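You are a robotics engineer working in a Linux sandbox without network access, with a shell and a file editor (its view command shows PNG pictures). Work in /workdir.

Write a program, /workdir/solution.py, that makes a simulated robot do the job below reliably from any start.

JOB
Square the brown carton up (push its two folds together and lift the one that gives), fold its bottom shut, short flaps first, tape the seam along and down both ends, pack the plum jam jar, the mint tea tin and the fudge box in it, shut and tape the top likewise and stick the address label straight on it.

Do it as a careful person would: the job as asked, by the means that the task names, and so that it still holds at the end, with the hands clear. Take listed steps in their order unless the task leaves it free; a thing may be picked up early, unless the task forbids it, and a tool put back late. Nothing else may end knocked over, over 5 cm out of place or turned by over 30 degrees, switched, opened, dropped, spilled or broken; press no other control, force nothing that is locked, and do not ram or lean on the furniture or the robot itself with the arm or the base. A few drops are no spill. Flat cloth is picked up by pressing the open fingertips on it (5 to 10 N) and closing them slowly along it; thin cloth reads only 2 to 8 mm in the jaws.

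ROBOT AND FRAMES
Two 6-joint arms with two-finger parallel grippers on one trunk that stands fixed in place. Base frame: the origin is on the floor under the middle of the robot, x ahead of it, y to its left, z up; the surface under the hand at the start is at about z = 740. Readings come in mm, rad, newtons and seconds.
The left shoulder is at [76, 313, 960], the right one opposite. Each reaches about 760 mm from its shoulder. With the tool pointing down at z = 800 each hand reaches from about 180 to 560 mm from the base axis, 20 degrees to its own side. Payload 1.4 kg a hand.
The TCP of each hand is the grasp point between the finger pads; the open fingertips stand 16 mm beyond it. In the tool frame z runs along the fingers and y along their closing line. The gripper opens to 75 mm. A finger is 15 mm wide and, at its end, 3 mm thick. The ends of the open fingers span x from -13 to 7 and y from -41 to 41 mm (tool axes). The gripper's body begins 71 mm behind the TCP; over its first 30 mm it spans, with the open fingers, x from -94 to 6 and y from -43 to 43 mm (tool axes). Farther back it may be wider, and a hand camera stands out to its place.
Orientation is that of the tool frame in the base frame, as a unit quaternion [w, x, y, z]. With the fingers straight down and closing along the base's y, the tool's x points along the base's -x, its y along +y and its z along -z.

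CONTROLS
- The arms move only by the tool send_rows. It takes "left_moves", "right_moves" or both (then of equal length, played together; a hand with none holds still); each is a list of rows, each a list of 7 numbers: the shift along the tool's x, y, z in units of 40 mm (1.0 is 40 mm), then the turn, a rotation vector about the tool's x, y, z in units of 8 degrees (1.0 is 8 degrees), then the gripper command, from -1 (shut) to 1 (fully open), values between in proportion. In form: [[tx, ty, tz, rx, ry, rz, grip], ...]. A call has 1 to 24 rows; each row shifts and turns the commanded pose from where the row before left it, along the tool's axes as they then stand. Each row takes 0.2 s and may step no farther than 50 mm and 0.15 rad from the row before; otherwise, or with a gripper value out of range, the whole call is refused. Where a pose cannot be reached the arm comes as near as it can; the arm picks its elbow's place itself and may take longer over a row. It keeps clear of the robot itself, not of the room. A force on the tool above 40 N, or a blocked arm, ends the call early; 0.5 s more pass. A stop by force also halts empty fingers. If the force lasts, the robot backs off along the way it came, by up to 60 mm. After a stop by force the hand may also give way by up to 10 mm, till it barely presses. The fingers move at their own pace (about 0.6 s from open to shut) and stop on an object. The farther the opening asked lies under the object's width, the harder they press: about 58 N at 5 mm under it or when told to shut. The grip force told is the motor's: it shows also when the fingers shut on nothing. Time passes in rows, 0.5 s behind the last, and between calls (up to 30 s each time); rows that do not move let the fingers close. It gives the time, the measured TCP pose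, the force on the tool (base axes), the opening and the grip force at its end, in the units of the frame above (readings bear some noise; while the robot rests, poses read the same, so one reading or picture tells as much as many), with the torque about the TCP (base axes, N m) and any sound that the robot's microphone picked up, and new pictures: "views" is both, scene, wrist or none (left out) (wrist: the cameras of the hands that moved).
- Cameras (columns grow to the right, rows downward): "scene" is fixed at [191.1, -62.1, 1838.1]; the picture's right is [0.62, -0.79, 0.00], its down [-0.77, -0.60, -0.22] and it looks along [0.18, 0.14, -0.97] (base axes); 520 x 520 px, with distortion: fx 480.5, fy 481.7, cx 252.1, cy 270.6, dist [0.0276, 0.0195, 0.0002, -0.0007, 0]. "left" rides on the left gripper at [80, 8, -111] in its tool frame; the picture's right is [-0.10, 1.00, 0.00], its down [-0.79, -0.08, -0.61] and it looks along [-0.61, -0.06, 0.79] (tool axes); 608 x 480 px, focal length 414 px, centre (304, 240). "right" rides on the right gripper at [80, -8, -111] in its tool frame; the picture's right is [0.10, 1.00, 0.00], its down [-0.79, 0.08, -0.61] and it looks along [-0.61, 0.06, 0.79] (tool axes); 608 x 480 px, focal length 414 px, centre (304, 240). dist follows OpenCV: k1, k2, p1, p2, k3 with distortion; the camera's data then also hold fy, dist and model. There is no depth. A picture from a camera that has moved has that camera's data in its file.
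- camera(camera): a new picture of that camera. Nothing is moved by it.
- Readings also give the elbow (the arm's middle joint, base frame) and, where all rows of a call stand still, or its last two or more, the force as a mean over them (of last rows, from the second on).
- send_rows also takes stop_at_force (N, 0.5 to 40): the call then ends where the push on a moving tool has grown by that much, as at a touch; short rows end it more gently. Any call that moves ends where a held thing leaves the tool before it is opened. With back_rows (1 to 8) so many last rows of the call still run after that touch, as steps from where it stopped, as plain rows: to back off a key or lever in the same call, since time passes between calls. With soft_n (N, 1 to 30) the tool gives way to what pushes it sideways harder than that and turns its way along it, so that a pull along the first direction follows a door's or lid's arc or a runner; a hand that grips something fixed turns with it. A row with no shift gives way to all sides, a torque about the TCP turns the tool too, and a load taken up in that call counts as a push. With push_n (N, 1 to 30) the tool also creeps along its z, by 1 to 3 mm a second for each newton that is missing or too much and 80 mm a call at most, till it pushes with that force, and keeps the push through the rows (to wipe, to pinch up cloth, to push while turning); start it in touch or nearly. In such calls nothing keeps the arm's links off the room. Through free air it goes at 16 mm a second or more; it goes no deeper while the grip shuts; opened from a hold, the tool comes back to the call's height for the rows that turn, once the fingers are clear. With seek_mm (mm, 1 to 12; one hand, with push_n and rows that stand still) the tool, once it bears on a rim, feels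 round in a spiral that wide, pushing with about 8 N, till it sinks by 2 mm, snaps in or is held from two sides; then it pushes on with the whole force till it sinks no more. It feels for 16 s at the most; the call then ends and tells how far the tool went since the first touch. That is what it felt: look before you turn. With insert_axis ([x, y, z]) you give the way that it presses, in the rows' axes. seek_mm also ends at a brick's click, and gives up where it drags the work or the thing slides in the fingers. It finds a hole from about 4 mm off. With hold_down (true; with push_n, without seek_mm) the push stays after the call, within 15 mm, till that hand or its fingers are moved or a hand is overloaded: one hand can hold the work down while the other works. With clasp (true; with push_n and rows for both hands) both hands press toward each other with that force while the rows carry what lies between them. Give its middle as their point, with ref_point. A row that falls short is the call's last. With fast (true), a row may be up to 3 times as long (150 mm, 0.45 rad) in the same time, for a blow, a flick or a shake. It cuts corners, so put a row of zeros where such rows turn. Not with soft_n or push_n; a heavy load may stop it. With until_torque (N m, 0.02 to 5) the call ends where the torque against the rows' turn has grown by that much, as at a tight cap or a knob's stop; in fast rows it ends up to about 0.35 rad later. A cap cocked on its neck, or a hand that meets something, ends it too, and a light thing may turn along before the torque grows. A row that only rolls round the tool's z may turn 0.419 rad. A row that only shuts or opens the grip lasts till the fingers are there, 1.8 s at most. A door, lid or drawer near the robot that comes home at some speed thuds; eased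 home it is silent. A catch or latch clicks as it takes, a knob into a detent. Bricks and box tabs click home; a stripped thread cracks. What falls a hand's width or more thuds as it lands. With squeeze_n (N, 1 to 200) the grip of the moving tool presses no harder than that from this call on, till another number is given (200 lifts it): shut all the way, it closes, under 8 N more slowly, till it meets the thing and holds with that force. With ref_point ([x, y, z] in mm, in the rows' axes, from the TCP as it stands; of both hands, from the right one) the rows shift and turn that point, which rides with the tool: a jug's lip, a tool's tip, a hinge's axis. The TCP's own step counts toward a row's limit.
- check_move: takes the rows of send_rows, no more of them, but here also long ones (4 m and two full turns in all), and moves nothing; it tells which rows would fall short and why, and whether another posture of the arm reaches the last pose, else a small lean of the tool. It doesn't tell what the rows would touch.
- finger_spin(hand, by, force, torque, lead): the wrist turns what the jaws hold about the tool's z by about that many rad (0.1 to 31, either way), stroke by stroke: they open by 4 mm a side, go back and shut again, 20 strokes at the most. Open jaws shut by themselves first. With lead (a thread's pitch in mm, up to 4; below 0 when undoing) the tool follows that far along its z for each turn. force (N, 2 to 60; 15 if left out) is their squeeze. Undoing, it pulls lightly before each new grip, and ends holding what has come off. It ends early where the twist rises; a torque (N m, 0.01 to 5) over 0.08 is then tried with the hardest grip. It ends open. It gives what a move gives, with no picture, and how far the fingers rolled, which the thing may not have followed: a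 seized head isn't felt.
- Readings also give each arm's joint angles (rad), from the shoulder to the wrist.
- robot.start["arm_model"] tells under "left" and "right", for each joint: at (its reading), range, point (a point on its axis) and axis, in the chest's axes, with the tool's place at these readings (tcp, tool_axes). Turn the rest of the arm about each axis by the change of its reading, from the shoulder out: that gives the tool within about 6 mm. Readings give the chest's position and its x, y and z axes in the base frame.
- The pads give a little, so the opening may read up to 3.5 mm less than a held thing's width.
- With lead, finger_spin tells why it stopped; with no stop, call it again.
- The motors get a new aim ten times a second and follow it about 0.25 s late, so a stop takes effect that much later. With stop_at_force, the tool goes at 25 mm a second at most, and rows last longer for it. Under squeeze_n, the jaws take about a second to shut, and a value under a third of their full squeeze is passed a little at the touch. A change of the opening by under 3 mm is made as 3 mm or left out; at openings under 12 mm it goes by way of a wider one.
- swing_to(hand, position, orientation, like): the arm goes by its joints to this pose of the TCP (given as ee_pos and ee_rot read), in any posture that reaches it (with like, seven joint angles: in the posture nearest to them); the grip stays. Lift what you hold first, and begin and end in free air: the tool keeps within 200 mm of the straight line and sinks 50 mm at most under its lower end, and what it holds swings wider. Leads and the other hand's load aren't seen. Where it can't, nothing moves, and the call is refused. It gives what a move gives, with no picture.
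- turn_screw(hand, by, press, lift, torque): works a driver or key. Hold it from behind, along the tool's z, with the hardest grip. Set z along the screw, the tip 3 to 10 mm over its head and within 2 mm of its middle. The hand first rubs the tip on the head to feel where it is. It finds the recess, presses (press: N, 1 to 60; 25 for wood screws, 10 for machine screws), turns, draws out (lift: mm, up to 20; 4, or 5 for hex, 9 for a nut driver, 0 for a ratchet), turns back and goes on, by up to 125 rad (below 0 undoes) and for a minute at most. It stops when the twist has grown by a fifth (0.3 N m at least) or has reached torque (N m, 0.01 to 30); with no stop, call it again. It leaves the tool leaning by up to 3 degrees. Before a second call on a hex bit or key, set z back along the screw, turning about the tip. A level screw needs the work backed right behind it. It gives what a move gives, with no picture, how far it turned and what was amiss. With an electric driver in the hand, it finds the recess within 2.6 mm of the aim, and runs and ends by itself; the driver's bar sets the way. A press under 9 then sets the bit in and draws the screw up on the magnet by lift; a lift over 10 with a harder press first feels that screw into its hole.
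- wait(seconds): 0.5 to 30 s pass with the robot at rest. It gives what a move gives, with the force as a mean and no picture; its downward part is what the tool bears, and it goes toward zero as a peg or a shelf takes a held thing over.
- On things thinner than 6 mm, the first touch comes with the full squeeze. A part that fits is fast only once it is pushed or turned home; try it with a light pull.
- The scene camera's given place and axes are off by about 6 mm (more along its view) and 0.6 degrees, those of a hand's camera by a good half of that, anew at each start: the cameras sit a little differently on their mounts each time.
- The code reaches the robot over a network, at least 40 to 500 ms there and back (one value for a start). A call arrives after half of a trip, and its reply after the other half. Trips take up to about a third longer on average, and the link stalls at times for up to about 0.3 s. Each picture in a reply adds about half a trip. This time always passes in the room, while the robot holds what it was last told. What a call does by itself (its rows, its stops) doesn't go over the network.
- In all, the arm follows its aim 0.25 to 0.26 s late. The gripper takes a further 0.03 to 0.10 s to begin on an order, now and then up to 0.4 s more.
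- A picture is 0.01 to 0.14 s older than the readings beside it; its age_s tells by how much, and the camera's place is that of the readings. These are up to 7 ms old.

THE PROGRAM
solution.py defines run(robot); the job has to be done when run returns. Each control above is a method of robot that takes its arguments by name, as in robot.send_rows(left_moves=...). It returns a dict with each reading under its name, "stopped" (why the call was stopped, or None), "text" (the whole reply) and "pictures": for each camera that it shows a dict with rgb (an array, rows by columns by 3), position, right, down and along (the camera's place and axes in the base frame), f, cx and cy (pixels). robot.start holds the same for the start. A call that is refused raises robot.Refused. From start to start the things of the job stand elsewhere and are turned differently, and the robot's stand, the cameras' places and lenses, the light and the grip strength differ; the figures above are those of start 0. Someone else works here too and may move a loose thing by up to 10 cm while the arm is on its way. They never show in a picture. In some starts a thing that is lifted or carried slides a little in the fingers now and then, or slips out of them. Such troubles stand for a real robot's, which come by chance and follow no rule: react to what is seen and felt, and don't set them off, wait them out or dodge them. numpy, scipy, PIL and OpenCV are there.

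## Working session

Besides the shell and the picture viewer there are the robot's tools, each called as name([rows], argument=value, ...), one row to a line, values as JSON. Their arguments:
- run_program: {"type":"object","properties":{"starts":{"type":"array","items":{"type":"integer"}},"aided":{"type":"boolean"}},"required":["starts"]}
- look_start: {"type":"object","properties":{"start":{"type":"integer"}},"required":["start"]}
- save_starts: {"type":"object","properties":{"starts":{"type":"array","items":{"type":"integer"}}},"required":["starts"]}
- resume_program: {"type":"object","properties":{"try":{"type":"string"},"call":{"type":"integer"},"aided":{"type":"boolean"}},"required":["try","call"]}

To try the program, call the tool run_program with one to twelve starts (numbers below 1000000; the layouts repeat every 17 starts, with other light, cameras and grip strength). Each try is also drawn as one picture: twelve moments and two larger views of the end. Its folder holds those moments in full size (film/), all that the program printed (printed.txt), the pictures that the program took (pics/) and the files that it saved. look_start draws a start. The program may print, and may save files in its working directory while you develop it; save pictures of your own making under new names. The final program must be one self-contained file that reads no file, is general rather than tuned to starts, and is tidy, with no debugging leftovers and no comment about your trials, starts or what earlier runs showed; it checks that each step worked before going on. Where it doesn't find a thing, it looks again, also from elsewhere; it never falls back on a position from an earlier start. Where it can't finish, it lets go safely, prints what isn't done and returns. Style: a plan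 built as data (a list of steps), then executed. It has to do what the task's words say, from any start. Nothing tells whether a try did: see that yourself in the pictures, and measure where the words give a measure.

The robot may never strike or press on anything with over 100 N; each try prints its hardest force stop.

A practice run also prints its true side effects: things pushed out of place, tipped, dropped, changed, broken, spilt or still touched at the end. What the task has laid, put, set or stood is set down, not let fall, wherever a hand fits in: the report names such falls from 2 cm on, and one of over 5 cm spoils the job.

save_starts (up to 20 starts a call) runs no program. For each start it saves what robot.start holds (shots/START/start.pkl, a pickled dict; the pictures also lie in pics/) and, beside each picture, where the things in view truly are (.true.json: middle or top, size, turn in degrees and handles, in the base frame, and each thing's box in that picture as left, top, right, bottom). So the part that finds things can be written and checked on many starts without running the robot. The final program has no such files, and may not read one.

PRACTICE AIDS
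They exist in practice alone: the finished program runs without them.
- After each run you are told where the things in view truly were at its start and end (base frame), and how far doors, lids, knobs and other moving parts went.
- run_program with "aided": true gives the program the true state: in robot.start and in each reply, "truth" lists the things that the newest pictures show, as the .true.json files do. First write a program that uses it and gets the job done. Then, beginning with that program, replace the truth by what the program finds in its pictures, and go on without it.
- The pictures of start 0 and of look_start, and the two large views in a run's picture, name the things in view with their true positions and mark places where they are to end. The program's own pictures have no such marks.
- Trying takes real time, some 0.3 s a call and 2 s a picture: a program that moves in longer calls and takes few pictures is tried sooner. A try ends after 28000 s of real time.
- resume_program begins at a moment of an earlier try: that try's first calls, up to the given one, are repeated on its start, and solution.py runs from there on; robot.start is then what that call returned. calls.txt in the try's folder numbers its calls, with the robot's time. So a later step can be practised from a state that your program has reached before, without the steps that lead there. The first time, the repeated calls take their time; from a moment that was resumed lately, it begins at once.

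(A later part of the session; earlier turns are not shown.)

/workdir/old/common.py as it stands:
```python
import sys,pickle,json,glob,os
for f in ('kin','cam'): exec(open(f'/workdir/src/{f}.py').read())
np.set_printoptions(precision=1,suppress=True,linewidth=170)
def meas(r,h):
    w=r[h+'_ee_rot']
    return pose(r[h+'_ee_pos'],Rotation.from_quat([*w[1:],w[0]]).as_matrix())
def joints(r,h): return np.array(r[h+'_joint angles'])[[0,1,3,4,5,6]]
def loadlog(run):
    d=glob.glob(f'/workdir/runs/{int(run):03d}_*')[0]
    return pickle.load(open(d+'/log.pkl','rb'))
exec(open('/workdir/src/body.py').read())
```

```bash
cd /workdir && cat src/kin.py src/body.py src/carton.py
```

```text
import contextlib
import itertools

import cv2
import numpy as np
from scipy.optimize import least_squares
from scipy.spatial.transform import Rotation

# ---------------------------------------------------------------- geometry (mm, degrees)

X, Y, Z = np.eye(3)
HANDS = ("left", "right")
OTHER = {"left": "right", "right": "left"}
FINGERS_DOWN = np.diag([-1.0, 1.0, -1.0])


class Failed(Exception):
    """A step could not be done."""


class Blocked(Failed):
    """No free way was found; nothing has moved."""


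def vec(*a):
    return np.array(a, float)


def norm(v):
    return np.linalg.norm(v, axis=-1)


def unit(v):
    v = np.asarray(v, float)
    return v / norm(v)[..., None]


def sin(deg):
    return np.sin(np.radians(deg))


def cos(deg):
    return np.cos(np.radians(deg))


def bearing(v):
    return np.degrees(np.arctan2(v[1], v[0]))


def wrap(deg, period=360.0):
    return (deg + period / 2) % period - period / 2


def about(k, rad):
    """Rotation matrices about the k-th axis."""
    c, s = np.cos(rad), np.sin(rad)
    i, j = (k + 1) % 3, (k + 2) % 3
    R = np.zeros(np.shape(rad) + (3, 3))
    R[..., k, k] = 1
    R[..., i, i] = R[..., j, j] = c
    R[..., i, j], R[..., j, i] = -s, s
    return R


def rx(deg):
    return about(0, np.radians(deg))


def ry(deg):
    return about(1, np.radians(deg))


def rz(deg):
    return about(2, np.radians(deg))


def rotvec(R):
    return np.degrees(Rotation.from_matrix(R).as_rotvec())


def from_rotvec(deg):
    return Rotation.from_rotvec(np.radians(deg)).as_matrix()


def pose(p=(0, 0, 0), R=np.eye(3)):
    p = np.asarray(p, float)
    T = np.zeros(np.broadcast_shapes(p.shape[:-1], R.shape[:-2]) + (4, 4))
    T[..., :3, :3], T[..., :3, 3], T[..., 3, 3] = R, p, 1
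    return T


def flat(x, y, yaw=0.0, z=0.0):
    return pose(np.stack(np.broadcast_arrays(x, y, z), -1), rz(yaw))


def inv(T):
    return np.linalg.inv(T)


def apply(T, p):
    return np.asarray(p, float) @ T[:3, :3].T + T[:3, 3]


def shifted(T, d):
    return pose(T[..., :3, 3] + d, T[..., :3, :3])


def blend(A, B, s):
    return pose(A[:3, 3] * (1 - s) + B[:3, 3] * s,
                A[:3, :3] @ from_rotvec(s * rotvec(A[:3, :3].T @ B[:3, :3])))


def gap(A, B):
    """Distance and angle between two poses."""
    return norm(A[:3, 3] - B[:3, 3]), norm(rotvec(A[:3, :3].T @ B[:3, :3]))


def turned(R):
    return pose((0, 0, 0), R)


def axes_zx(z, x):
    z = unit(z)
    x = unit(x - z * np.sum(x * z, -1, keepdims=True))
    return np.stack([x, np.cross(z, x), z], -1)


def down(yaw=0.0, lean=0.0, roll=0.0):
    """Fingers down; lean swings the tips towards yaw, roll turns the hand about its fingers."""
    return rz(yaw) @ ry(-np.asarray(lean)) @ rz(roll) @ FINGERS_DOWN


def grid(*values):
    """All combinations of the values, one array for each."""
    return np.array(list(itertools.product(*values)), float).T


# ---------------------------------------------------------------- arm model (joints in rad)

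SIDE = {"left": -1.0, "right": 1.0}
LOW = vec(-2.583, -1.536, 0.035, -1.536, 0.035, -2.059)
HIGH = vec(3.019, 2.059, 3.054, 1.536, 3.107, 2.059)
STIFFNESS = vec(80, 80, 80, 10, 10, 10)
UPPER, FORE, FORE_UP, WRIST, REACH, CRANK = 264.0, 245.0, 60.0, 74.0, 166.3, 44.0
TOOL_AT_ZERO = np.column_stack([-Z, Y, X])
BASE_SHIFT = {hand: np.zeros(3) for hand in HANDS}  # set by the calibration


def arm_base(hand):
    return vec(60.0, -300.0 * SIDE[hand], 960.0) + BASE_SHIFT[hand]


def chain(hand, q):
    """Tool pose, a point on each joint's axis, and each axis."""
    s, q = SIDE[hand], np.moveaxis(q, -1, 0)
    R1 = about(2, s * q[0])
    shoulder = arm_base(hand) + R1 @ (20.0 * X)
    elbow = shoulder + R1 @ about(1, q[1]) @ (UPPER * Z)
    pitch = q[1] + q[2] - np.pi / 2
    wrist = elbow + R1 @ about(1, pitch) @ vec(FORE, 0, FORE_UP)
    R4 = R1 @ about(1, pitch + q[3])
    centre = wrist + R4 @ (WRIST * X)
    R = R4 @ about(2, -s * (q[4] - np.pi / 2)) @ about(0, s * q[5]) @ TOOL_AT_ZERO
    across = R1[..., 1]
    points = np.stack([0 * centre + arm_base(hand), shoulder, elbow, wrist, centre, centre], -2)
    axes = np.stack([s * R1[..., 2], across, across, across, -s * R4[..., 2], s * R[..., 2]], -2)
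    return pose(centre + R @ vec(CRANK, 0, REACH), R), points, axes


def fk(hand, q):
    return chain(hand, q)[0]


def ik(hand, T):
    """Joint angles of the elbow-up posture; beyond reach the elbow comes out straight."""
    s, R = SIDE[hand], T[..., :3, :3]
    w = T[..., :3, 3] - R @ vec(CRANK, 0, REACH) - arm_base(hand)
    a = np.arctan2(w[..., 1], w[..., 0])
    M = about(2, -a) @ R @ TOOL_AT_ZERO.T
    pitch = np.arctan2(-M[..., 2, 0], M[..., 0, 0])
    pitch = pitch + 2 * np.pi * (pitch < -np.pi / 2)
    r = norm(w[..., :2]) - 20.0 - WRIST * np.cos(pitch)
    h = w[..., 2] + WRIST * np.sin(pitch)
    d, fore = np.hypot(r, h), np.hypot(FORE, FORE_UP)
    q2 = np.arctan2(r, h) - np.arccos(np.clip((UPPER**2 + d * d - fore**2) / (2 * UPPER * d), -1, 1))
    q3 = np.arccos(np.clip((d * d - UPPER**2 - fore**2) / (2 * UPPER * fore), -1, 1)) + np.arctan2(FORE_UP, FORE)
    return np.stack([s * a, q2, q3, pitch - q2 - q3 + np.pi / 2,
                     np.pi / 2 - s * np.arcsin(np.clip(M[..., 1, 0], -1, 1)),
                     s * np.arctan2(-M[..., 1, 2], M[..., 1, 1])], -1)


def margin(q):
    """How far the joints stand inside their ranges and the arm's stretch."""
    return np.minimum(np.minimum(q - LOW, HIGH - q).min(-1), q[..., 2] - 0.45)


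def torques(hand, q, force, point):
    _, p, a = chain(hand, q)
    lever = (np.asarray(point)[..., None, :] - p) / 1000.0
    return np.sum(a * np.cross(lever, np.asarray(force)[..., None, :]), -1)


def give(hand, T, direction):
    """By how many mm the fingertips yield to a newton."""
    return 1000 * np.sum(torques(hand, ik(hand, T), direction, T[..., :3, 3]) ** 2 / STIFFNESS, -1)


def loaded(hand, T, force, point=(-3.0, 0.0, 16.0)):
    """The aim with which the soft arm stands at T while it exerts force at a point of the tool."""
    q = ik(hand, T)
    return fk(hand, q + torques(hand, q, force, T[..., :3, :3] @ point + T[..., :3, 3]) / STIFFNESS)

# ---------------------------------------------------------------- shapes and clearance

TABLE = 740.0
OPEN = 75.0
TIP = vec(-3.0, 0.0, 16.0)
TOE = vec(5.0, 0.0, 15.0)  # the corner of the fingers' ends on the camera's side
FINGERTIP = np.array([  # x, y beyond the pad, z, radius
    [-10, 1.5, 13, 3], [4, 1.5, 13, 3], [-15, 3, 4, 4], [-6, 3, 4, 4], [3, 3, 4, 4]], float)
FINGER = np.array([
    [-22, 5, -7, 6], [-11, 5, -7, 6], [1, 5, -7, 6], [-33, 8, -21, 8], [-17, 8, -21, 8], [-1, 8, -21, 8],
    [-50, 10, -37, 10], [-27, 10, -37, 10], [-3, 10, -37, 10], [-86, 12, -54, 13], [-60, 12, -54, 13],
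    [-33, 12, -54, 13], [-6, 12, -54, 13]], float)
PALM = np.array([[x, y, -72, 15] for x in (-83, -46, -9) for y in (-31, 0, 31)]
                + [[-84, 0, -94, 16], [-44, 0, -105, 31], [-44, 0, -135, 31], [-44, 0, -168, 31]]
                + [[x, 0, -118, 7] for x in (0, 20, 40, 60)] + [[86, 0, -115, 22]], float)
N_TIP, N_FINGER = 2 * len(FINGERTIP), 2 * (len(FINGERTIP) + len(FINGER))
LINK_RADII = vec(38, 36, 30, 36, 36, 32, 32, 34, 38, 42, 48, 40, 40, 50, 50)
NOTHING = np.zeros((0, 4))


YAW, LEAN, TWIST = grid(range(-180, 180, 15), range(0, 91, 10), range(-180, 180, 20))
YAW, LEAN, TWIST = (a[(LEAN > 0) | (YAW == 0)] for a in (YAW, LEAN, TWIST))
ATTITUDES = down(YAW, LEAN, TWIST - YAW)


def tip_at(p, R):
    """The tool pose that puts the middle of the fingers' ends at p."""
    return pose(np.asarray(p, float) - R @ TIP, R)


def overhang(normal, R):
    """How far the corners of the shut fingers' ends stand out against a surface's normal."""
    return np.sum(np.abs(np.sum(R * normal[..., None], -2)) * vec(9, 3, 0), -1, keepdims=True)


def touch_at(p, normal, R):
    """The tool pose in which the shut fingers' ends just touch a surface at p."""
    return tip_at(p + normal * overhang(normal, R), R)


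def toes(p, towards, slant, lean, side):
    """Poses with the toe at p, the fingers' flat slanting towards a direction, and the fingers leaning across it."""
    R = axes_zx(towards * sin(slant)[:, None] - Z * cos(slant)[:, None], side[:, None] * np.cross(Z, towards)) @ ry(-lean)
    return pose(p - R @ TOE, R)


def hand_balls(opening):
    jaws = [(part + vec(0, opening / 2, 0, 0)) * vec(1, s, 1, 1) for part in (FINGERTIP, FINGER) for s in (1, -1)]
    return np.vstack(jaws + [PALM])


def placed(T, balls):
    p = balls[:, :3] @ np.swapaxes(T[..., :3, :3], -1, -2) + T[..., None, :3, 3]
    return np.concatenate([p, np.broadcast_to(balls[:, 3:], p.shape[:-1] + (1,))], -1)


def body(hand, q, opening, load=NOTHING):
    """Spheres round the fingertips, the fingers, the hand, the arm and the load, in this order."""
    T, p, a = chain(hand, q)
    p, a = np.moveaxis(p, -2, 0), np.moveaxis(a, -2, 0)
    ahead = -SIDE[hand] * a[4]
    pts = [p[4] + ahead * 50, p[4] + ahead * 72, (p[3] + p[4]) / 2, p[3] + a[3] * 15, p[3] - a[3] * 15]
    pts += [p[3] + (p[2] - p[3]) * s for s in (0.15, 0.32, 0.5, 0.7, 0.85, 1.0)]
    pts += [p[2] + (p[1] - p[2]) * s for s in (0.3, 0.6, 1.0)] + [p[0] - 40 * Z]
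    pts = np.stack(pts, -2)
    links = np.concatenate([pts, np.broadcast_to(LINK_RADII[:, None], pts.shape[:-1] + (1,))], -1)
    return np.concatenate([placed(T, hand_balls(opening)), links, placed(T, load)], -2)


class Box:
    def __init__(self, T, size):
        self.T, self.half = T, np.asarray(size, float) / 2

    def distance(self, balls):
        d = np.abs((balls[..., :3] - self.T[:3, 3]) @ self.T[:3, :3]) - self.half
        return (norm(np.maximum(d, 0)) + np.minimum(d.max(-1), 0) - balls[..., 3]).min(-1)

    def hides(self, points, eye):
        start, d = apply(inv(self.T), points), (eye - points) @ self.T[:3, :3] + 1e-9
        near, far = np.sort([(-self.half - start) / d, (self.half - start) / d], 0)
        return np.maximum(near.max(-1), 3 / norm(d)) < np.minimum(far.min(-1), 1)


class Balls:
    def __init__(self, balls):
        self.balls = balls

    def distance(self, balls):
        a, b = balls[..., :3], self.balls[:, :3]
        squared = np.sum(a * a, -1)[..., None] + np.sum(b * b, -1) - 2 * a @ b.T
        return ((np.sqrt(np.maximum(squared, 0)) - self.balls[:, 3]).min(-1) - balls[..., 3]).min(-1)

    def hides(self, points, eye):
        d, centres = unit(points - eye), self.balls[:, :3] - eye
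        depth = np.clip(d @ centres.T, 0, norm(points - eye)[:, None] - 3)
        return (norm(centres - depth[..., None] * d[:, None]) < self.balls[:, 3]).any(-1)


class Chest(Box):
    """The plate that carries the arms; their own mounts do not count against it."""

    def __init__(self):
        super().__init__(pose((59, 0, 860)), (238, 840, 72))

    def distance(self, balls):
        return super().distance(balls + (balls[..., 3:] == LINK_RADII[-1]) * vec(0, 0, 500, 0))


def standing(T, size, foot=TABLE):
    """A box that stands where T does."""
    return Box(pose((T[0, 3], T[1, 3], foot + size[2] / 2), T[:3, :3]), size)


def clearance(balls, shapes):
    return np.min([s.distance(balls) for s in shapes] + [np.full(balls.shape[:-2], 999.0)], 0)


LATTICE = grid(np.linspace(-1, 1, 7), (-1, 1), np.linspace(-1, 1, 4)).T
CHEST = Chest()
TABLETOP = Box(pose((500, 0, TABLE - 100)), (3000, 3000, 200))


# ---------------------------------------------------------------- paths

def between(a, b, step=0.04):
    return np.linspace(a, b, int(np.abs(b - a).max() / step) + 2)


def find_path(start, goal, room, rng):
    """Joint waypoints from start to goal; room tells for postures how much clearance they have to spare."""
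    ends = np.minimum(room(np.array([start, goal])), 0) - 1.5

    def free(a, b):
        q = between(a, b)
        allowed = [slack * np.clip(1.5 - np.abs(q - end).max(1) / 0.25, 0, 1) for end, slack in zip((start, goal), ends)]
        return np.all(room(q) >= np.minimum(*allowed))

    trees = [[(start, None)], [(goal, None)]]
    path = [start, goal] if free(start, goal) else None
    for n in range(2500):
        if path:
            break
        grown, far = trees[n % 2], trees[1 - n % 2]
        aim = start + (goal - start) * rng.random() + rng.normal(0, 0.25 + n / 1500, 6) - vec(0, 0.2, 0.1, 0, 0, 0)
        near = min(grown, key=lambda node: norm(node[0] - aim))
        aim = near[0] + (aim - near[0]) * min(1, rng.uniform(0.15, 0.9) / norm(aim - near[0]))
        aim = np.clip(aim, np.maximum(LOW, vec(-9, -9, 0.5, -9, -9, -9)) + 0.12, HIGH - 0.12)
        if not free(near[0], aim):
            continue
        grown.append((aim, near))
        meet = min(far, key=lambda node: norm(node[0] - aim))
        if free(aim, meet[0]):
            halves = [[], []]
            for half, node in zip(halves, (grown[-1], meet)[::-1 if n % 2 else 1]):
                while node:
                    half.append(node[0])
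                    node = node[1]
            path = halves[0][::-1] + halves[1]
    if not path:
        raise Blocked("no free way for the arm")
    short = [path[0]]
    while len(path) > 1:
        path = path[next((k for k in range(len(path) - 1, 1, -1) if free(path[0], path[k])), 1):]
        short.append(path[0])
    return short

# ---------------------------------------------------------------- the carton's shape

LONG, SHORT, BOARD, FLAP = 220.0, 150.0, 3.5, 76.0
WALL_LENGTH = vec(LONG, SHORT, LONG, SHORT)
HALF_DEPTH = vec(50.5, 47.0, 50.5, 47.0)
LYING = np.column_stack([-Y, Z, -X])


def panel_frames(shear, flaps):
    """Frames of the four walls, then of the upper and the lower flaps: x along the hinge, y inward, z outward."""
    shear, flaps = np.asarray(shear, float)[..., None], np.asarray(flaps, float)
    across = vec(-1, 0, 1, 0) * SHORT / 2
    walls = flat(vec(0, 1, 0, -1) * LONG / 2 + across * cos(shear), across * sin(shear),
                 vec(0, 0, 180, 180) + vec(0, 1, 0, 1) * shear)
    upper = walls @ pose(HALF_DEPTH[:, None] * Z, rx(-flaps[..., :4]))
    lower = walls @ turned(ry(180)) @ pose(HALF_DEPTH[:, None] * Z, rx(-flaps[..., 4:]))
    return np.concatenate(np.broadcast_arrays(walls, upper, lower), -3)


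def lying_pose(place, shear):
    """The carton's frame when it lies on the wall whose middle is at place (x, y, yaw), its bottom to the robot."""
    offset = np.stack(np.broadcast_arrays(0.0, -SHORT / 2 * cos(shear), TABLE + BOARD + SHORT / 2 * sin(shear)), -1)
    return flat(*place) @ pose(offset, LYING)


class Carton:
    """Walls 0 and 2 are the long ones. Flaps 0 to 3 are at the end being worked on; 0 degrees is open, 90 shut."""

    def __init__(self, T, shear=90.0, flaps=(0,) * 8):
        self.T, self.shear, self.flaps = T, shear, np.array(flaps, float)

    @property
    def taped(self):
        return self.flaps[4:].min() > 60

    def frames(self):
        return self.T @ panel_frames(self.shear, self.flaps)

    def shapes(self, but=()):
        parts = [((0, -BOARD / 2, 0), (a, BOARD, 2 * h)) for a, h in zip(WALL_LENGTH, HALF_DEPTH)]
        parts += [((0, -BOARD / 2, FLAP / 2), (a - 2 * BOARD, BOARD, FLAP)) for a in np.tile(WALL_LENGTH, 2)]
        return [Box(F @ pose(p), size) for k, (F, (p, size)) in enumerate(zip(self.frames(), parts)) if k not in but]

    def base(self):
        """Place (x, y, yaw) of the wall that the lying carton rests on."""
        return vec(*self.frames()[0, :2, 3], bearing(-self.T[:3, 2]))
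```

```bash
cd /workdir && cat src/arm.py
```

```text
# ---------------------------------------------------------------- moving the arms

FRICTION_LAG = np.radians([0.25, 0.55, 0.54, 0.45, 0.42, 0.32])
ROWS_PER_CALL = 24
CAMERA_PLACE = vec(80, 0, -111)
SIGHT_ANGLE = 21.0
PARKED = vec(-0.42, -0.41, 2.02, 1.15, 0.81, -1.05)
UNLOADED = 0.0, np.zeros(3)


class Arm:
    """One arm. Its aim and pose are true ones; its command is in terms of the motors' readings."""

    def __init__(self, hand, reply):
        self.hand = hand
        self.offset = np.zeros(6)
        self.mount = np.eye(4)
        self.trim = np.zeros(6)
        self.opening = OPEN
        self.load, self.weight = NOTHING, UNLOADED
        self.read(reply)
        self.halt()

    def read(self, reply):
        self.reading = np.array(reply[self.hand + "_joint angles"])[[0, 1, 3, 4, 5, 6]]
        self.width = reply[self.hand + "_grip_width"]

    def halt(self):
        """After a stop the command is about where the arm stands."""
        self.command, self.aim, self.unsure = fk(self.hand, self.reading), self.pose, True
        self.heading = np.zeros(6)

    def recalibrate(self, offset, mount, shift):
        aim, command = ik(self.hand, self.aim) - self.offset, ik(self.hand, self.command)
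        self.offset, self.mount, BASE_SHIFT[self.hand] = offset, mount, shift
        self.aim, self.command = fk(self.hand, aim + offset), fk(self.hand, command)

    @property
    def q(self):
        return self.reading + self.offset

    @property
    def pose(self):
        return fk(self.hand, self.q)

    @property
    def tip(self):
        return apply(self.pose, TIP)

    def balls(self):
        return body(self.hand, self.q, self.width, self.load)

    def effort(self, point=TIP):
        """The force that the arm exerts at a point of the tool, from how far it trails its aim."""
        arms = np.array([torques(self.hand, self.q, f, apply(self.pose, point)) for f in np.eye(3)]).T
        weight = 1 / (STIFFNESS * FRICTION_LAG)
        lag = ik(self.hand, self.aim) - self.q
        return np.linalg.lstsq(arms * weight[:, None], lag * STIFFNESS * weight, rcond=None)[0]

    def weigh(self):
        weight, middle = self.weight
        self.weight = weight + np.clip(self.effort(middle)[2], -weight / 2, weight / 2), middle

    def learn(self, share):
        """In free air, take a share of what the joints fall short into the coming commands."""
        short = ik(self.hand, self.aim) - self.q
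        if np.abs(short).max() < 0.06:
            self.trim = np.clip(self.trim + share * short, -0.06, 0.06)

    def rows(self, aims):
        """The rows that lead through the aims, leaning against the joints' friction."""
        rows = []
        for T in aims:
            q = ik(self.hand, T)
            self.heading = np.clip(self.heading + (q - ik(self.hand, self.aim)) / 0.0015, -1, 1)
            sag = torques(self.hand, q, self.weight[0] * Z, apply(T, self.weight[1])) / STIFFNESS
            order = q - self.offset + self.heading * FRICTION_LAG + self.trim + sag
            command = fk(self.hand, np.clip(order, LOW + 0.01, HIGH - 0.01))
            D = inv(self.command) @ command
            rows.append([*(D[:3, 3] / 40).tolist(), *(rotvec(D[:3, :3]) / 8).tolist(), 2 * self.opening / OPEN - 1])
            self.command, self.aim = command, T
        return rows


class Body:
    """Both arms, the cameras, and what is known to stand in the way."""

    def __init__(self, robot):
        self.robot = robot
        self.arms = {h: Arm(h, robot.start) for h in HANDS}
        self.things = {"table": [TABLETOP]}
        self.rng = np.random.default_rng(0)
        self.worth = 0.0

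    def call(self, name, **args):
        reply = getattr(self.robot, name)(**args)
        if "left_joint angles" in reply:
            for arm in self.arms.values():
                arm.read(reply)
        return reply

    def shapes(self, but=()):
        return [CHEST] + [s for name, parts in self.things.items() if name not in but for s in parts]

    def move(self, step=25.0, turn=6.0, hold=0, opening=None, squeeze=None, **paths):
        """Lead one hand or both straight through their poses."""
        paths = {h: np.reshape(p, (-1, 4, 4)) for h, p in paths.items()}
        aims = {h: [self.arms[h].aim] for h in paths}
        for k in range(len(next(iter(paths.values())))):
            n = int(max(np.max(gap(aims[h][-1], paths[h][k]) / vec(step, turn)) for h in paths) - 1e-3) + 1
            for h in paths:
                aims[h] += [blend(aims[h][-1], paths[h][k], i / n) for i in range(1, n + 1)]
        for h in paths:
            aims[h] = aims[h][1:] + aims[h][-1:] * hold
            if margin(ik(h, np.array(aims[h]))).min() < -0.1:
                raise Failed(f"the {h} arm cannot reach")
            if opening is not None:
                self.arms[h].opening = opening
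        extra = {"squeeze_n": squeeze} if squeeze else {}
        for first in range(0, len(aims[h]), ROWS_PER_CALL):
            rows = {h + "_moves": self.arms[h].rows(aims[h][first:first + ROWS_PER_CALL]) for h in paths}
            reply = self.call("send_rows", **rows, **extra)
            if reply["stopped"] or opening is None and "out of reach" in reply["text"]:
                for h in paths:
                    self.arms[h].halt()
                raise Failed(reply["stopped"] or "the arm fell short of its way")

    def grip(self, hand, opening, squeeze=200):
        self.move(opening=opening, squeeze=squeeze, hold=1, **{hand: self.arms[hand].aim})
        return self.arms[hand].width

    def release(self, hand, opening, *away):
        """Open the hand and withdraw it. Opening under load shifts the command, so it is set anew afterwards."""
        arm = self.arms[hand]
        arm.load, arm.weight = NOTHING, UNLOADED
        self.move(hold=1, **{hand: arm.aim})
        self.grip(hand, opening)
        self.move(step=20, **{hand: away})
        self.swing(hand, ik(hand, arm.aim))

    def ease(self, **goals):
        """In free air, go in stages, each of which makes up for what the one before fell short."""
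        starts = {h: self.arms[h].aim for h in goals}
        for share in (0.45, 0.75, 1):
            self.move(step=10, hold=1, **{h: blend(starts[h], T, share) for h, T in goals.items()})
            for h in goals:
                self.arms[h].learn(0.7)

    def swing(self, hand, q):
        """Go by the joints, which also makes the command exactly known."""
        arm = self.arms[hand]
        order = np.clip(q - arm.offset, LOW + 0.05, HIGH - 0.05)
        T = fk(hand, order)
        self.call("swing_to", hand=hand, position=(T[:3, 3] - BASE_SHIFT[hand]).tolist(),
                  like=np.insert(order, 2, 0).tolist(),
                  orientation=np.roll(Rotation.from_matrix(T[:3, :3]).as_quat(), 1).tolist())
        arm.command, arm.aim, arm.unsure = T, fk(hand, order + arm.offset), False

    def room(self, hand, q, opening, but=(), touching=(), holding=(), load=None, other=None, near=()):
        """The clearance of postures from the things and the other arm.

        The fingers may be holding some things, and their tips touching some things and the shapes in near.
        """
        balls = body(hand, q, opening, self.arms[hand].load if load is None else load)
        shapes = self.shapes((*but, *touching, *holding))
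        if "arm" not in but:
            shapes.append(Balls((self.arms[OTHER[hand]].balls() if other is None else other) + vec(0, 0, 0, 8)))
        lean = balls[..., N_TIP:, :].copy()
        lean[..., :N_FINGER - N_TIP, 3] -= 9
        return np.min([clearance(balls, shapes),
                       clearance(lean, [*near, *(s for n in touching for s in self.things[n])]),
                       clearance(balls[..., N_FINGER:, :], [s for n in holding for s in self.things[n]])], 0)

    def travel(self, hand, T, opening=None, but=(), step=40.0):
        """Go to a pose by a free way."""
        arm = self.arms[hand]
        widths = {arm.width, arm.width if opening is None else opening}
        start = ik(hand, arm.aim)
        path = find_path(start, ik(hand, T),
                         lambda q: np.min([self.room(hand, q, w, but) for w in widths], 0) - 18, self.rng)
        q = np.vstack([between(a, b, 0.02)[1:] for a, b in zip(path, path[1:])])
        poses, aims = fk(hand, q), [arm.aim]
        for A, B in zip(poses, poses[1:]):
            if np.max(gap(aims[-1], B) / vec(step, step / 6)) > 1:
                aims.append(A)
        self.move(step=42, turn=7, hold=1, opening=opening, **{hand: aims[1:] + [T]})
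        if not arm.unsure:
            arm.learn(0.6)
        elif self.room(hand, arm.q, arm.width) > 15:
            self.swing(hand, ik(hand, T))

    def look(self, hand):
        """A picture of a hand's camera, placed where the camera truly is."""
        arm = self.arms[hand]
        view = View(self.call("camera", camera=hand)["pictures"][hand])
        view.hand, view.reading, view.opening = hand, arm.reading, arm.width
        view.held = inv(shifted(fk(hand, arm.reading), -BASE_SHIFT[hand])) @ view.T
        view.T = arm.pose @ view.held @ arm.mount
        view.covers = [Balls(self.arms[OTHER[hand]].balls() + vec(0, 0, 0, 5))]
        return view

    def choose(self, hand, paths, opening, cost=0.0, want=15.0, also=None, **how):
        """Of the paths (options by poses) the one that the arm does with most to spare, and its worth.

        The worth is 0 less the cost where there is plenty of reach and room, and under -5 where either is lacking.
        For each pose, also may list shapes that only the fingertips are to touch.
        """
        q = ik(hand, paths)
        reach = margin(q).min(-1)
        hope = np.minimum(reach, 0.3) / 0.3 - 1 - cost - 10 * (reach < 0.09)
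        order, best = np.argsort(-hope), (None, -5.01)
        for part in np.array_split(order, len(order) // 250 + 1):
            worth = hope[part]
            for k in np.argsort(np.arange(q.shape[1])[::-1] % 3, kind="stable"):
                part, worth = part[worth > best[1]], worth[worth > best[1]]
                if len(part):
                    room = self.room(hand, q[part, k], opening, near=also[k] if also else (), **how)
                    worth = np.minimum(worth, hope[part] + 2 * np.minimum(room, want) / want - 2 - 5 * (room < 0))
            if len(part):
                best = max(best, (part[worth.argmax()], worth.max()), key=lambda option: option[1])
        return best

    def best(self, hand, paths, *args, **how):
        k, worth = self.choose(hand, paths, *args, **how)
        if worth < -5:
            raise Failed(f"no room or reach for the {hand} hand")
        self.worth += worth
        return paths[k]

    def best_of(self, plan, options, enough=None):
        """Of the plans that can be made for the options (or of the first so many), the one with most to spare."""
        before, rated = self.worth, []
        for option in options:
            self.worth = before
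            with contextlib.suppress(Failed):
                made = plan(*option)
                rated.append((self.worth, made))
            if len(rated) == enough:
                break
        if not rated:
            raise Failed("no room or reach for the hands")
        self.worth, made = max(rated, key=lambda option: option[0])
        return made

    def best_place(self, places, plan, enough=12):
        return self.best_of(lambda *place: (plan(vec(*place)), vec(*place)), places, enough)[1]

    def feel_down(self, **poses):
        """Set the fingertips down from above their poses; gives the poses at the height where they landed."""
        self.ease(**{h: shifted(T, 8 * Z) for h, T in poses.items()})
        self.move(step=4, hold=1, **{h: [T, loaded(h, shifted(T, -2 * Z), -2.5 * Z, TOE)] for h, T in poses.items()})
        return {h: shifted(T, Z * (apply(self.arms[h].pose, TOE) - apply(T, TOE))) for h, T in poses.items()}

    def look_at(self, hand, target, distance, yaw=None, dip=55.0, roll=0.0, opening=OPEN, but=()):
        """A picture of the target from about that far, looking along yaw and down by dip."""
        if yaw is None:
            yaw = bearing(target - arm_base(hand))
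        far, turn, tilt, twist = grid((0.85, 1, 1.2), range(-60, 61, 15), range(-24, 25, 12), range(-60, 61, 30))
        R = down(yaw + turn, 90 - dip - tilt, roll + twist) @ ry(SIGHT_ANGLE)
        sight = down(yaw + turn, 90 - dip - tilt)[:, :, 2]
        eye = target - sight * (distance * far)[:, None]
        poses = pose(eye - R @ CAMERA_PLACE, R)
        line = np.linspace(eye, target, 8, axis=1)[:, :-1]
        hidden = Balls(self.arms[OTHER[hand]].balls()).distance(np.concatenate([line, line[..., :1] * 0 + 50], -1)) < 0
        cost = np.abs(turn) / 90 + np.abs(tilt) / 50 + np.abs(twist) / 100 + 2 * np.abs(far - 1) + 2 * hidden
        T, = self.best(hand, poses[:, None], opening, cost, want=35, but=but)
        self.travel(hand, T, opening, but)
        return self.look(hand)

    def park(self, hand):
        """Take a hand out of the way, to where its camera still sees the work."""
        self.travel(hand, fk(hand, PARKED))

    def reach(self, poses, opening):
        """Bring both hands to their poses, first the one whose way is free."""
        openings = opening if isinstance(opening, dict) else dict.fromkeys(poses, opening)
        try:
            for hand, T in poses.items():
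                self.travel(hand, T, openings[hand])
        except Blocked:
            self.park(list(poses)[-1])
            for hand, T in poses.items():
                self.travel(hand, T, openings[hand])

    def need_room(self, boxes, spare, but=()):
        points = np.vstack([apply(b.T, LATTICE * b.half) for b in boxes])
        room = clearance(np.c_[points, np.zeros(len(points))], self.shapes(("table", "carton", *but)))
        if room < spare:
            raise Failed("no room for the carton")
        self.worth += min(room, 40) / 40 - 1

    def need_table(self, *points):
        if min(cv2.pointPolygonTest(self.table, (p[0], p[1]), True) for p in points) < 12:
            raise Failed("too near the table's edge")
```

```bash
cd /workdir && cat exp/dev.py exp/aid.py tools/common.py tools/b tools/dry tools/build.sh tools/last
```

```text
# ================================================================ development only
import pickle, json, os, time, traceback
np.set_printoptions(precision=1,suppress=True,linewidth=170)
_log=open('out.txt','w')
def print(*a): _log.write(' '.join(str(x) for x in a)+'\n'); _log.flush()
RESUME=None
_tr=open('trace.txt','w')
class Spy:
    def __init__(s,robot,n): s.robot=robot; s.start=robot.start; s.n=n; s.log=[]; s.Refused=robot.Refused; s.last=robot.start
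    def __getattr__(s,name):
        def f(**kw):
            r=getattr(s.robot,name)(**kw); s.n+=1; s.last=r
            s.log.append(dict(n=s.n,name=name,r={k:v for k,v in r.items() if k!='pictures'}))
            if 'left_joint angles' in r and s.job:
                import sys; fr=sys._getframe(1)
                while fr.f_code.co_name in('call','move','grip','ease','<dictcomp>'): fr=fr.f_back
                o=f'{s.n} {fr.f_code.co_name}:{fr.f_lineno} t{r["time_s"]:.0f}'
                for h,a in s.job.arms.items():
                    a.read(r)
                    if h+'_moves' in kw or kw.get('hand')==h or name=='wait': o+=f' {h[0]} {apply(a.pose,TOE)} F{a.effort(TOE)} w{a.width:.0f}'
                s.log[-1]['order']={h:(ik(h,a.command),a.heading.copy(),ik(h,a.aim)-a.offset) for h,a in s.job.arms.items()}
                _tr.write(' '.join(o.split())+'\n'); _tr.flush()
            if r.get('stopped'): print('  STOP',s.n,r['stopped'][:150])
            for l in r.get('text','').split('\n')[1:]:
                if ':' not in l[:50] and l.strip() or 'sound' in l or 'heard' in l: print('  NOTE',s.n,l[:150])
            return r
        return f
class _P(pickle.Pickler):
    def reducer_override(s,o):
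        if isinstance(o,type) and globals().get(o.__name__) is o and o.__module__==Spy.__module__: return (_cls,(o.__name__,))
        return NotImplemented
    def persistent_id(s,o): return '_cls' if o is _cls else None
def _cls(n): return globals()[n]
class _U(pickle.Unpickler):
    def persistent_load(s,p): return _cls
def mark(job,name):
    d=dict(job.__dict__); d.pop('robot'); d['_base']=dict(BASE_SHIFT)
    with open(f'state_{name}.pkl','wb') as f: _P(f).dump((job.robot.n,d))
    print('== mark',name,'call',job.robot.n,'t',[e['r']['time_s'] for e in [{'r':{'time_s':0}}]+job.robot.log if 'time_s' in e['r']][-1],'real %.0f'%(time.time()-_t0))
def _rundir(run):
    import glob
    n,_,s=str(run).partition('_')
    return glob.glob(f'/workdir/runs/{int(n):03d}_'+(f'start{s}' if s else '*'))[0]
def load_state(run,name):
    return _U(open(_rundir(run)+f'/state_{name}.pkl','rb')).load()
_t0=time.time()
def show(job,*hs):
    for h in hs or HANDS:
        a=job.arms[h]; print('  ',job.robot.n,h[0],'tip',a.tip,'e',a.pose[:3,3]-a.aim[:3,3],rotvec(a.pose[:3,:3]@a.aim[:3,:3].T),'F',a.effort(),'w',a.width)
def truth(job,cam='scene'):
    return {t['name']:t for t in job.call('camera',camera=cam).get('truth',[])}
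def angles(t):
    o=[]
    for n,e in t.items():
        if n=='brown carton': o.append('C%s y%s t%s'%([int(x) for x in e['centre']],e['yaw'],e['tilt']))
        elif n.startswith('brown carton') and 'now' in e and (abs(e['now'])>3 or 'wall' in n) and n[13:]!='back wall': o.append(''.join(w[0] for w in n.split()[2:])+'=%d'%e['now'])
    print('     A',' '.join(sorted(o)))
def run(robot):
    job=JOB(robot); job.robot=Spy(robot,0); job.robot.job=job
    if RESUME:
        job.robot.n,d=load_state(*RESUME); job.__dict__.update(d); BASE_SHIFT.update(d['_base'])
        for a in job.arms.values(): a.__dict__.setdefault('weight',UNLOADED)
    try: main(job)
    except Exception: print(traceback.format_exc()[-900:])
    finally: pickle.dump(job.robot.log,open('log.pkl','wb'))
JOB=Body
def step(f,job,*a):
    try: return f(job,*a)
    except Failed as e:
        if not globals().get('DRY'): raise
        print('# dry',f.__name__,e)

# ---- truth stand-ins
def all_truth(job):
    t={}
    for e in job.robot.log:
        for x in e['r'].get('truth',[]): t[x['name']]=x
    return t
def true_carton(t,old=None):
    W=['front','right','back','left']; fl=np.zeros(8) if old is None else old[1].copy(); sh=2.0 if old is None else old[0]; A=[];B=[]
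    for n,e in t.items():
        w=n.split()[2:]
        if not n.startswith('brown carton') or 'now' not in e: continue
        if w[1]=='wall': sh=180-e['now'] if w[0]=='back' else e['now']
        else: fl[W.index(w[0])+4*(w[1]=='top')]=e['now']
    S=Carton(np.eye(4),sh,fl).shapes()
    for n,e in t.items():
        w=n.split()[2:]
        if not n.startswith('brown carton') or w==['inside']: continue
        k=0 if not w else W.index(w[0])+{'wall':0,'bottom':4,'top':8}[w[1]]
        A.append(S[k].T[:3,3]); B.append(e['centre'])
        if 'axis' in e and k>3: A.append(Carton(np.eye(4),sh,fl).frames()[k,:3,3]); B.append(e['pivot'])
    A,B=np.array(A),np.array(B,float); R=Rotation.align_vectors(B-B.mean(0),A-A.mean(0))[0].as_matrix()
    return pose(B.mean(0)-R@A.mean(0),R),sh,fl
def peek(job,cams=('scene',),say=True):
    if globals().get('DRY'): return job.carton
    t={}
    for c in cams: t.update(truth(job,c))
    T,sh,fl=true_carton(t,getattr(job,'_tc',None)); job._tc=(sh,fl)
    if T[2,2]<-0.7: T,sh,fl=T@turned(rx(180)),180-sh,fl[[6,5,4,7,2,1,0,3]]
    if say: print('  ',job.robot.n,'T',T[:3,3],'z',(T[:3,2]*100).round(),'x',(T[:3,0]*100).round(),'sh',sh,'fl',fl.astype(int))
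    return Carton(T,sh,fl)
def true_things(job):
    t={x['name']:x for x in job.robot.start['truth']}; t.update(all_truth(job))
    F=lambda n:flat(*t[n]['centre'][:2],t[n]['yaw'])
    job.things.pop('unexplored',None)
    job.things['feeder']=[standing(F('label feeder'),(120,118,75)),standing(F('address label'),(76,114,8),810)]
    job.things['tray']=[standing(F('gift tray'),(200,170,12))]
    for n in ('plum jam jar','mint tea tin','fudge box'): job.things[n]=[standing(F(n),t[n]['size'],744)]
    job.things['gun']=[standing(F('blue tape gun'),(307,125,58))]
    P=job.points; P=P[(P[:,2]>830)&(P[:,2]<1010)&(P[:,0]<900)&(np.abs(P[:,1])<500)&(P[:,0]>560)]
    best=max((np.linalg.lstsq(np.c_[P[k,1:],np.ones(3)],P[k,0],rcond=None)[0] for k in job.rng.integers(len(P),size=(200,3))),key=lambda c:np.sum(np.abs(np.c_[P[:,1:],np.ones(len(P))]@c-P[:,0])<3))
    P=P[np.abs(np.c_[P[:,1:],np.ones(len(P))]@best-P[:,0])<3]
    R=axes_zx(vec(1,-best[0],-best[1]),-Z); c=P.mean(0); y=P@R[:,1]; c=c+R[:,1]*((y.min()+y.max())/2-c@R[:,1]); c=c+R[:,0]*(872-c[2])/R[2,0]
    job.things['leaflet']=[Box(pose(c+R[:,2]*40,R),(310,460,80))]
    print('leaflet',c,R[:,2]*100,np.ptp(y)); job.t0=t
def see(job,*a,dry=None):
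    job.carton=dry if dry and globals().get('DRY') else peek(job,*a); job.things['carton']=job.carton.shapes()
def watch(job): show(job); peek(job)
Body.watch=watch
def true_gun(job,cam='right'):
    if globals().get('DRY'): return job.gun
    t=truth(job,cam).get('blue tape gun'); print('   gun',t and {k:v for k,v in t.items() if k not in('name','size')})
    return t and vec(*t['handles'][0][:2],t['yaw'])
TABLE10=np.array([(265,-700),(265,190),(500,600),(1000,600),(1000,-700)],'f4')
DRY_=lambda: globals().get('DRY')
def gunshow(job):
    a=job.arms['right']; G=a.pose@inv(TAPING_GRASP); print('  ',job.robot.n,'h',G[:3,3],'c',apply(G,(93.5,16,0)),'r',apply(G,ROLLER),'F',a.effort(apply(inv(TAPING_GRASP),ROLLER)),'trim',a.trim*57,'W %.1f'%a.weight[0]); return G
def after(job,dry): see(job,('scene','left','right'),dry=dry)
import sys,pickle,json,glob,os,time
_src=''.join(open('/workdir/'+f).read() for f in open('/workdir/src/ORDER').read().split())
exec(_src)
np.set_printoptions(precision=1,suppress=True,linewidth=170)
def meas(r,h):
    w=r[h+'_ee_rot']
    return pose(r[h+'_ee_pos'],Rotation.from_quat([*w[1:],w[0]]).as_matrix())
def joints(r,h): return np.array(r[h+'_joint angles'])[[0,1,3,4,5,6]]
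def rundir(run):
    run=str(run); n,_,s=run.partition('_')
    return glob.glob(f'/workdir/runs/{int(n):03d}_'+(f'start{s}' if s else '*'))[0]
def loadlog(run): return pickle.load(open(rundir(run)+'/log.pkl','rb'))
def _cls(n): return globals()[n]
class _U(pickle.Unpickler):
    def persistent_load(s,p): return _cls
def load_state(run,name):
    d=_U(open(rundir(run)+f'/state_{name}.pkl','rb')).load()[1]
    BASE_SHIFT.update(d.get('_base',{h:np.zeros(3) for h in HANDS}))
    for v in d.get('views',[]):
        if not hasattr(v,'held'): v.held=inv(fk(v.hand,v.reading))@v.told; v.covers=[]
    return d
TRUTH=pickle.load(open('/workdir/tools/truth.pkl','rb'))
def offline(run,name):
    job=Body.__new__(Body); job.__dict__.update(load_state(run,name)); job.worth=0
    for a in job.arms.values(): a.__dict__.setdefault('weight',UNLOADED)
    job.table=np.array([(265,-700),(265,190),(500,600),(1000,600),(1000,-700)],'f4')
    return job
#!/bin/bash
cd /workdir; cat $(cat src/ORDER) exp/dev.py exp/aid.py $1 > solution.py; python3 tools/dry ${2:-4}
#!/usr/bin/env python3
# dry run of solution.py against a robot that goes where it is told
import os,sys,pickle,glob,numpy as np
if sys.argv[1]=='no': compile(open('/workdir/solution.py').read(),'s','exec'); sys.exit()
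os.makedirs('/tmp/dry',exist_ok=True); os.chdir('/tmp/dry')
g={'__name__':'sol'}; exec(compile(open('/workdir/solution.py').read(),'solution.py','exec'),g)
class Fake:
    class Refused(Exception): pass
    def __init__(s):
        s.start=pickle.load(open(f'/workdir/shots/{sys.argv[1]}/start.pkl','rb')); s.truth=[]
        if g['RESUME']:
            n=g['load_state'](*g['RESUME'])[0]; print('resume',os.path.basename(g['_rundir'](g['RESUME'][0])),'call',n)
    def __getattr__(s,n):
        def f(**kw):
            r=dict(s.start); r['stopped']=None; r['text']=''
            for k,rows in kw.items():
                if k.endswith('_moves'):
                    a=np.array(rows); assert len(a)<=24
                    if np.linalg.norm(a[:,:3],axis=1).max()>1.25 or np.linalg.norm(a[:,3:6],axis=1).max()>1.07: print('row too long',np.linalg.norm(a[:,:3],axis=1).max(),np.linalg.norm(a[:,3:6],axis=1).max())
            for h,a in J[0].arms.items():
                q=g['ik'](h,a.aim)-a.offset
                if n=='swing_to' and kw['hand']==h: q=np.delete(kw['like'],2)
                r[h+'_joint angles']=np.insert(q,2,0); r[h+'_grip_width']=a.opening
            return r
        return f
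J=[]; m=g['main']
def main(job): J.append(job); m(job)
g['main']=main; g['DRY']=True
g['run'](Fake())
L=open('out.txt').read().split('\n')
t=[i for i,l in enumerate(L) if 'Traceback' in l or l.startswith('  File')]
print('\n'.join([l for l in L if l.startswith('#')]+(L[t[0]:][-9:] if t else [])))
#!/bin/bash
# usage: build.sh file1 file2 ... -> solution.py
cat "$@" > /workdir/solution.py
python3 -m py_compile /workdir/solution.py && echo built
#!/bin/bash
ls -d /workdir/runs/* | tail -1
```

```bash
cd /workdir && cat src/turn.py src/gun.py src/survey.py; ls runs | tail -5; ls runs/036*/ runs/036*/film | head -40
```

```text
# ---------------------------------------------------------------- turning the carton

def upright(place, shut_below=False):
    """The frame of a carton that stands at place (x, y, yaw), on its open flaps or on its shut end."""
    return flat(*place, TABLE + (HALF_DEPTH[0] + BOARD if shut_below else FLAP_END))


def corners(carton):
    return np.vstack([apply(b.T, grid((-1, 1), (-1, 1), (-1, 1)).T * b.half) for b in carton.shapes()])


def tumbling(carton, goal, lifts):
    """The carton on its way to the goal, its lowest corner that high over the table."""
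    way = [Carton(blend(carton.T, goal, s), carton.shear, carton.flaps) for s in np.linspace(0, 1, len(lifts))]
    for c, lift in zip(way, lifts):
        c.T = shifted(c.T, (TABLE + lift - corners(c)[:, 2].min()) * Z)
    return way


def plan_standing_up(job, carton, place):
    way = tumbling(carton, upright(place), (0, 5, 15, 20, 20, 15, 0))
    for c in way[1:]:
        job.need_room(c.shapes(), 10)
    job.need_table(*corners(way[-1]))
    along, slant, side, first, last = grid((-35, 0, 35), range(-60, 61, 10), (0, 180), (-8, -16, -24), (-8, 0, 8, 14))
    cost = abs(along) / 100 + abs(slant) / 120 + abs(first) / 40 + abs(last) / 20
    grasp = pinches(along, slant, side)
    bends = np.outer((1, 0.6, 0.2, 0, 0, 0, 0), first) + np.outer((0, 0, 0, 0, 0.3, 0.7, 1), last)
    poses = [c.frames()[6] @ turned(rx(-b)) @ grasp for c, b in zip(way, bends)]
    poses[0] = pose((way[0].frames()[6] @ grasp)[:, :3, 3], poses[0][:, :3, :3])
    paths = np.stack([poses[0] @ pose(-60 * Z), *poses, poses[-1] @ pose(-60 * Z)], 1)
    walls = [c.shapes(but=(6,)) for c in (way[0], *way, way[-1])]
    return job.best_of(lambda hand: (hand, job.best(hand, paths, 40, cost, also=walls, but=("arm", "carton"))), zip(HANDS))


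def stand_up(job, place):
    """Pinch the upper long flap of the bottom and stand the carton on its other end."""
    hand, path = plan_standing_up(job, job.carton, place)
    job.park(OTHER[hand])
    job.travel(hand, path[0], 40)
    job.ease(**{hand: path[1]})
    if not 1 < job.grip(hand, 0) < 7:
        job.release(hand, 40, path[0])
        raise Failed("the fingers missed the flap")
    job.move(step=14, turn=4, hold=1, **{hand: path[2:-1]})
    job.release(hand, 30, path[-1])

# ---------------------------------------------------------------- the tape gun

# The gun's frame: origin in the handle's middle, x towards the roll, y to its upper side, z up as it lies.
ROLL, ROLLER = vec(119.5, 22.5, 0), vec(229, -41.5, 0)
ROLL_RADIUS, ROLLER_RADIUS, GUN_LEVEL = 55.0, 12.5, TABLE + 29
GUN_WEIGHT, GUN_MIDDLE = 4.0, vec(110, 0, -5)
GUN_BALLS = np.array([(x, 0, 0, 14) for x in range(-48, 60, 20)]
                     + [(*(ROLL + p), 15) for z in (-14, 14) for p in circle(40, z, 10)]
                     + [(*(ROLLER + (x, y, z)), 12) for x, y in ((0, 0), (-8, 18), (-35, 12), (-65, 16)) for z in (-17, 17)])
TAPING_GRASP = pose((38, 0, -6), down(0, 10, 180))
SHIFTING_GRASPS = pose((22, 0, -4), down(0, np.arange(20, 51, 10)))


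def lying_gun(place):
    return flat(*place, GUN_LEVEL)


def pick_and_place(starts, ends, lift):
    """Hand poses for moving a thing: before the grasp, at it, lifted, over the goal, at it, and withdrawn."""
    return np.stack([starts @ pose(-60 * Z), starts, shifted(starts, lift * Z), shifted(ends, lift * Z), ends,
                     ends @ pose(-60 * Z)], -3)


def plan_gun_shift(job, start, goal):
    A, B = lying_gun(start), lying_gun(goal)
    way = np.vstack([placed(blend(A, B, s), GUN_BALLS) for s in np.linspace(0.25, 1, 4)])
    if clearance(way, job.shapes(("gun", "table"))) < 12:
        raise Failed("no room for the tape gun")
    job.need_table(*apply(B, [ROLL + 30 * X, ROLL - 50 * Y, ROLL - 50 * X, ROLLER]))
    return job.best("right", pick_and_place(A @ SHIFTING_GRASPS, B @ SHIFTING_GRASPS, 14), 55, but=("gun", "arm"), touching=("table",))


def plan_gun_grasp(job, place):
    T = lying_gun(place) @ TAPING_GRASP
    return job.best("right", np.array([[T @ pose(-60 * Z), T, shifted(T, 110 * Z)]]), 55, but=("gun", "arm"), touching=("table",))


def gun_spot(job, home):
    """A place near the gun's own where it can be taken the other way round, as taping needs."""
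    dx, dy, yaw = grid(range(-60, 101, 20), range(-120, 61, 20), range(20, 91, 10))
    spots = home + np.c_[dx, dy, yaw]
    grasps = lying_gun(spots.T) @ TAPING_GRASP
    cost = norm((spots - home) * (1, 1, 2)) / 400 - np.minimum(margin(ik("right", grasps)), 0.3) / 0.15
    return job.best_place(spots[np.argsort(cost)][:300], lambda spot: (plan_gun_grasp(job, spot), plan_gun_shift(job, home, spot)), 6)


def take_handle(job, above, T):
    job.travel("right", above, 55)
    job.ease(right=T)
    if not 15 < job.grip("right", 0) < 27:
        job.grip("right", 55)
        job.move(right=above)
        raise Failed("the fingers missed the tape gun's handle")
    job.arms["right"].weight = GUN_WEIGHT, apply(inv(T) @ lying_gun(job.gun), GUN_MIDDLE)


def leave_handle(job, T, place):
    job.move(step=8, hold=1, right=T)
    job.release("right", 55, T @ pose(-60 * Z))
    job.gun, job.things["gun"] = place, [Balls(placed(lying_gun(place), GUN_BALLS))]


def shift_gun(job, goal):
    path = plan_gun_shift(job, job.gun, goal)
    take_handle(job, *path[:2])
    job.move(step=12, turn=5, right=path[2:4])
    leave_handle(job, path[4], goal)


def take_gun(job):
    path = plan_gun_grasp(job, job.gun)
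    take_handle(job, *path[:2])
    del job.things["gun"]
    job.arms["right"].load = placed(inv(TAPING_GRASP), GUN_BALLS)
    job.move(step=15, hold=1, right=path[2])
    job.arms["right"].weigh()


def gun_at(seam, x, z, steep):
    """The gun with its roller at x along the seam and z over it, and its handle raised by steep."""
    R = ry(-np.asarray(steep, float)) @ np.column_stack([-X, Z, Y])
    return seam @ pose(np.stack(np.broadcast_arrays(x, 0, z), -1) - R @ ROLLER, R)

# ---------------------------------------------------------------- first look round

UNEXPLORED = [standing(flat(500, 0), (2000, 2000, 85)), standing(flat(800, 0), (420, 900, 275)),
              standing(flat(420, -630, -45), (230, 520, 275))]
SURVEY = [  # hand, target, distance, yaw, dip, roll
    ("left", (510, 370, 770), 380, 10, 55, 0),
    ("left", (520, 330, 770), 380, 40, 50, -60),
    ("left", (690, 100, 820), 430, -15, 25, 45),
    ("left", (700, 0, 850), 400, -45, 25, -50),
    ("left", (700, 0, 830), 480, -10, 40, 0),
    ("left", (430, 50, 745), 430, -40, 55, 0),
    ("left", (450, 50, 745), 400, -80, 50, 30),
    ("left", (520, -150, 780), 450, -35, 35, -60),
    ("left", (700, -50, 850), 480, -30, 10, 70),
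    ("left", (540, 330, 770), 360, -20, 50, 50),
    ("right", (420, -480, 760), 400, -25, 55, 0),
    ("right", (480, -330, 780), 370, -30, 50, 50),
    ("right", (500, -290, 790), 350, 20, 55, -50),
    ("right", (690, -100, 820), 430, 15, 25, -45),
    ("right", (700, 0, 850), 400, 45, 25, 50),
    ("right", (700, 0, 830), 480, 10, 40, 0),
    ("right", (430, 0, 745), 430, 40, 55, 0),
    ("right", (450, 0, 745), 400, 80, 50, -30),
    ("right", (700, 50, 850), 480, 30, 10, -70),
    ("right", (470, -400, 770), 380, 0, 45, 0),
]


def survey(job):
    job.things["unexplored"] = UNEXPLORED
    for hand in HANDS:
        job.swing(hand, job.arms[hand].q)
    job.views = [job.look_at(hand, vec(*target), *how) for hand, target, *how in SURVEY]
    job.points = calibrate(job.views, job.arms)
032_start10
033_start10
034_start10
035_start10
036_start10
runs/036_start10/:
calls.txt
film
film.png
log.pkl
out.txt
pics
printed.txt
solution.py
state_flap0.pkl
state_flap1.pkl
state_flap2.pkl
state_flap3.pkl
state_up.pkl
trace.txt

runs/036_start10/film:
00_103s.png
01_129s.png
02_148s.png
03_175s.png
04_213s.png
05_251s.png
06_279s.png
07_308s.png
08_335s.png
09_364s.png
10_388s.png
11_392s.png
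```

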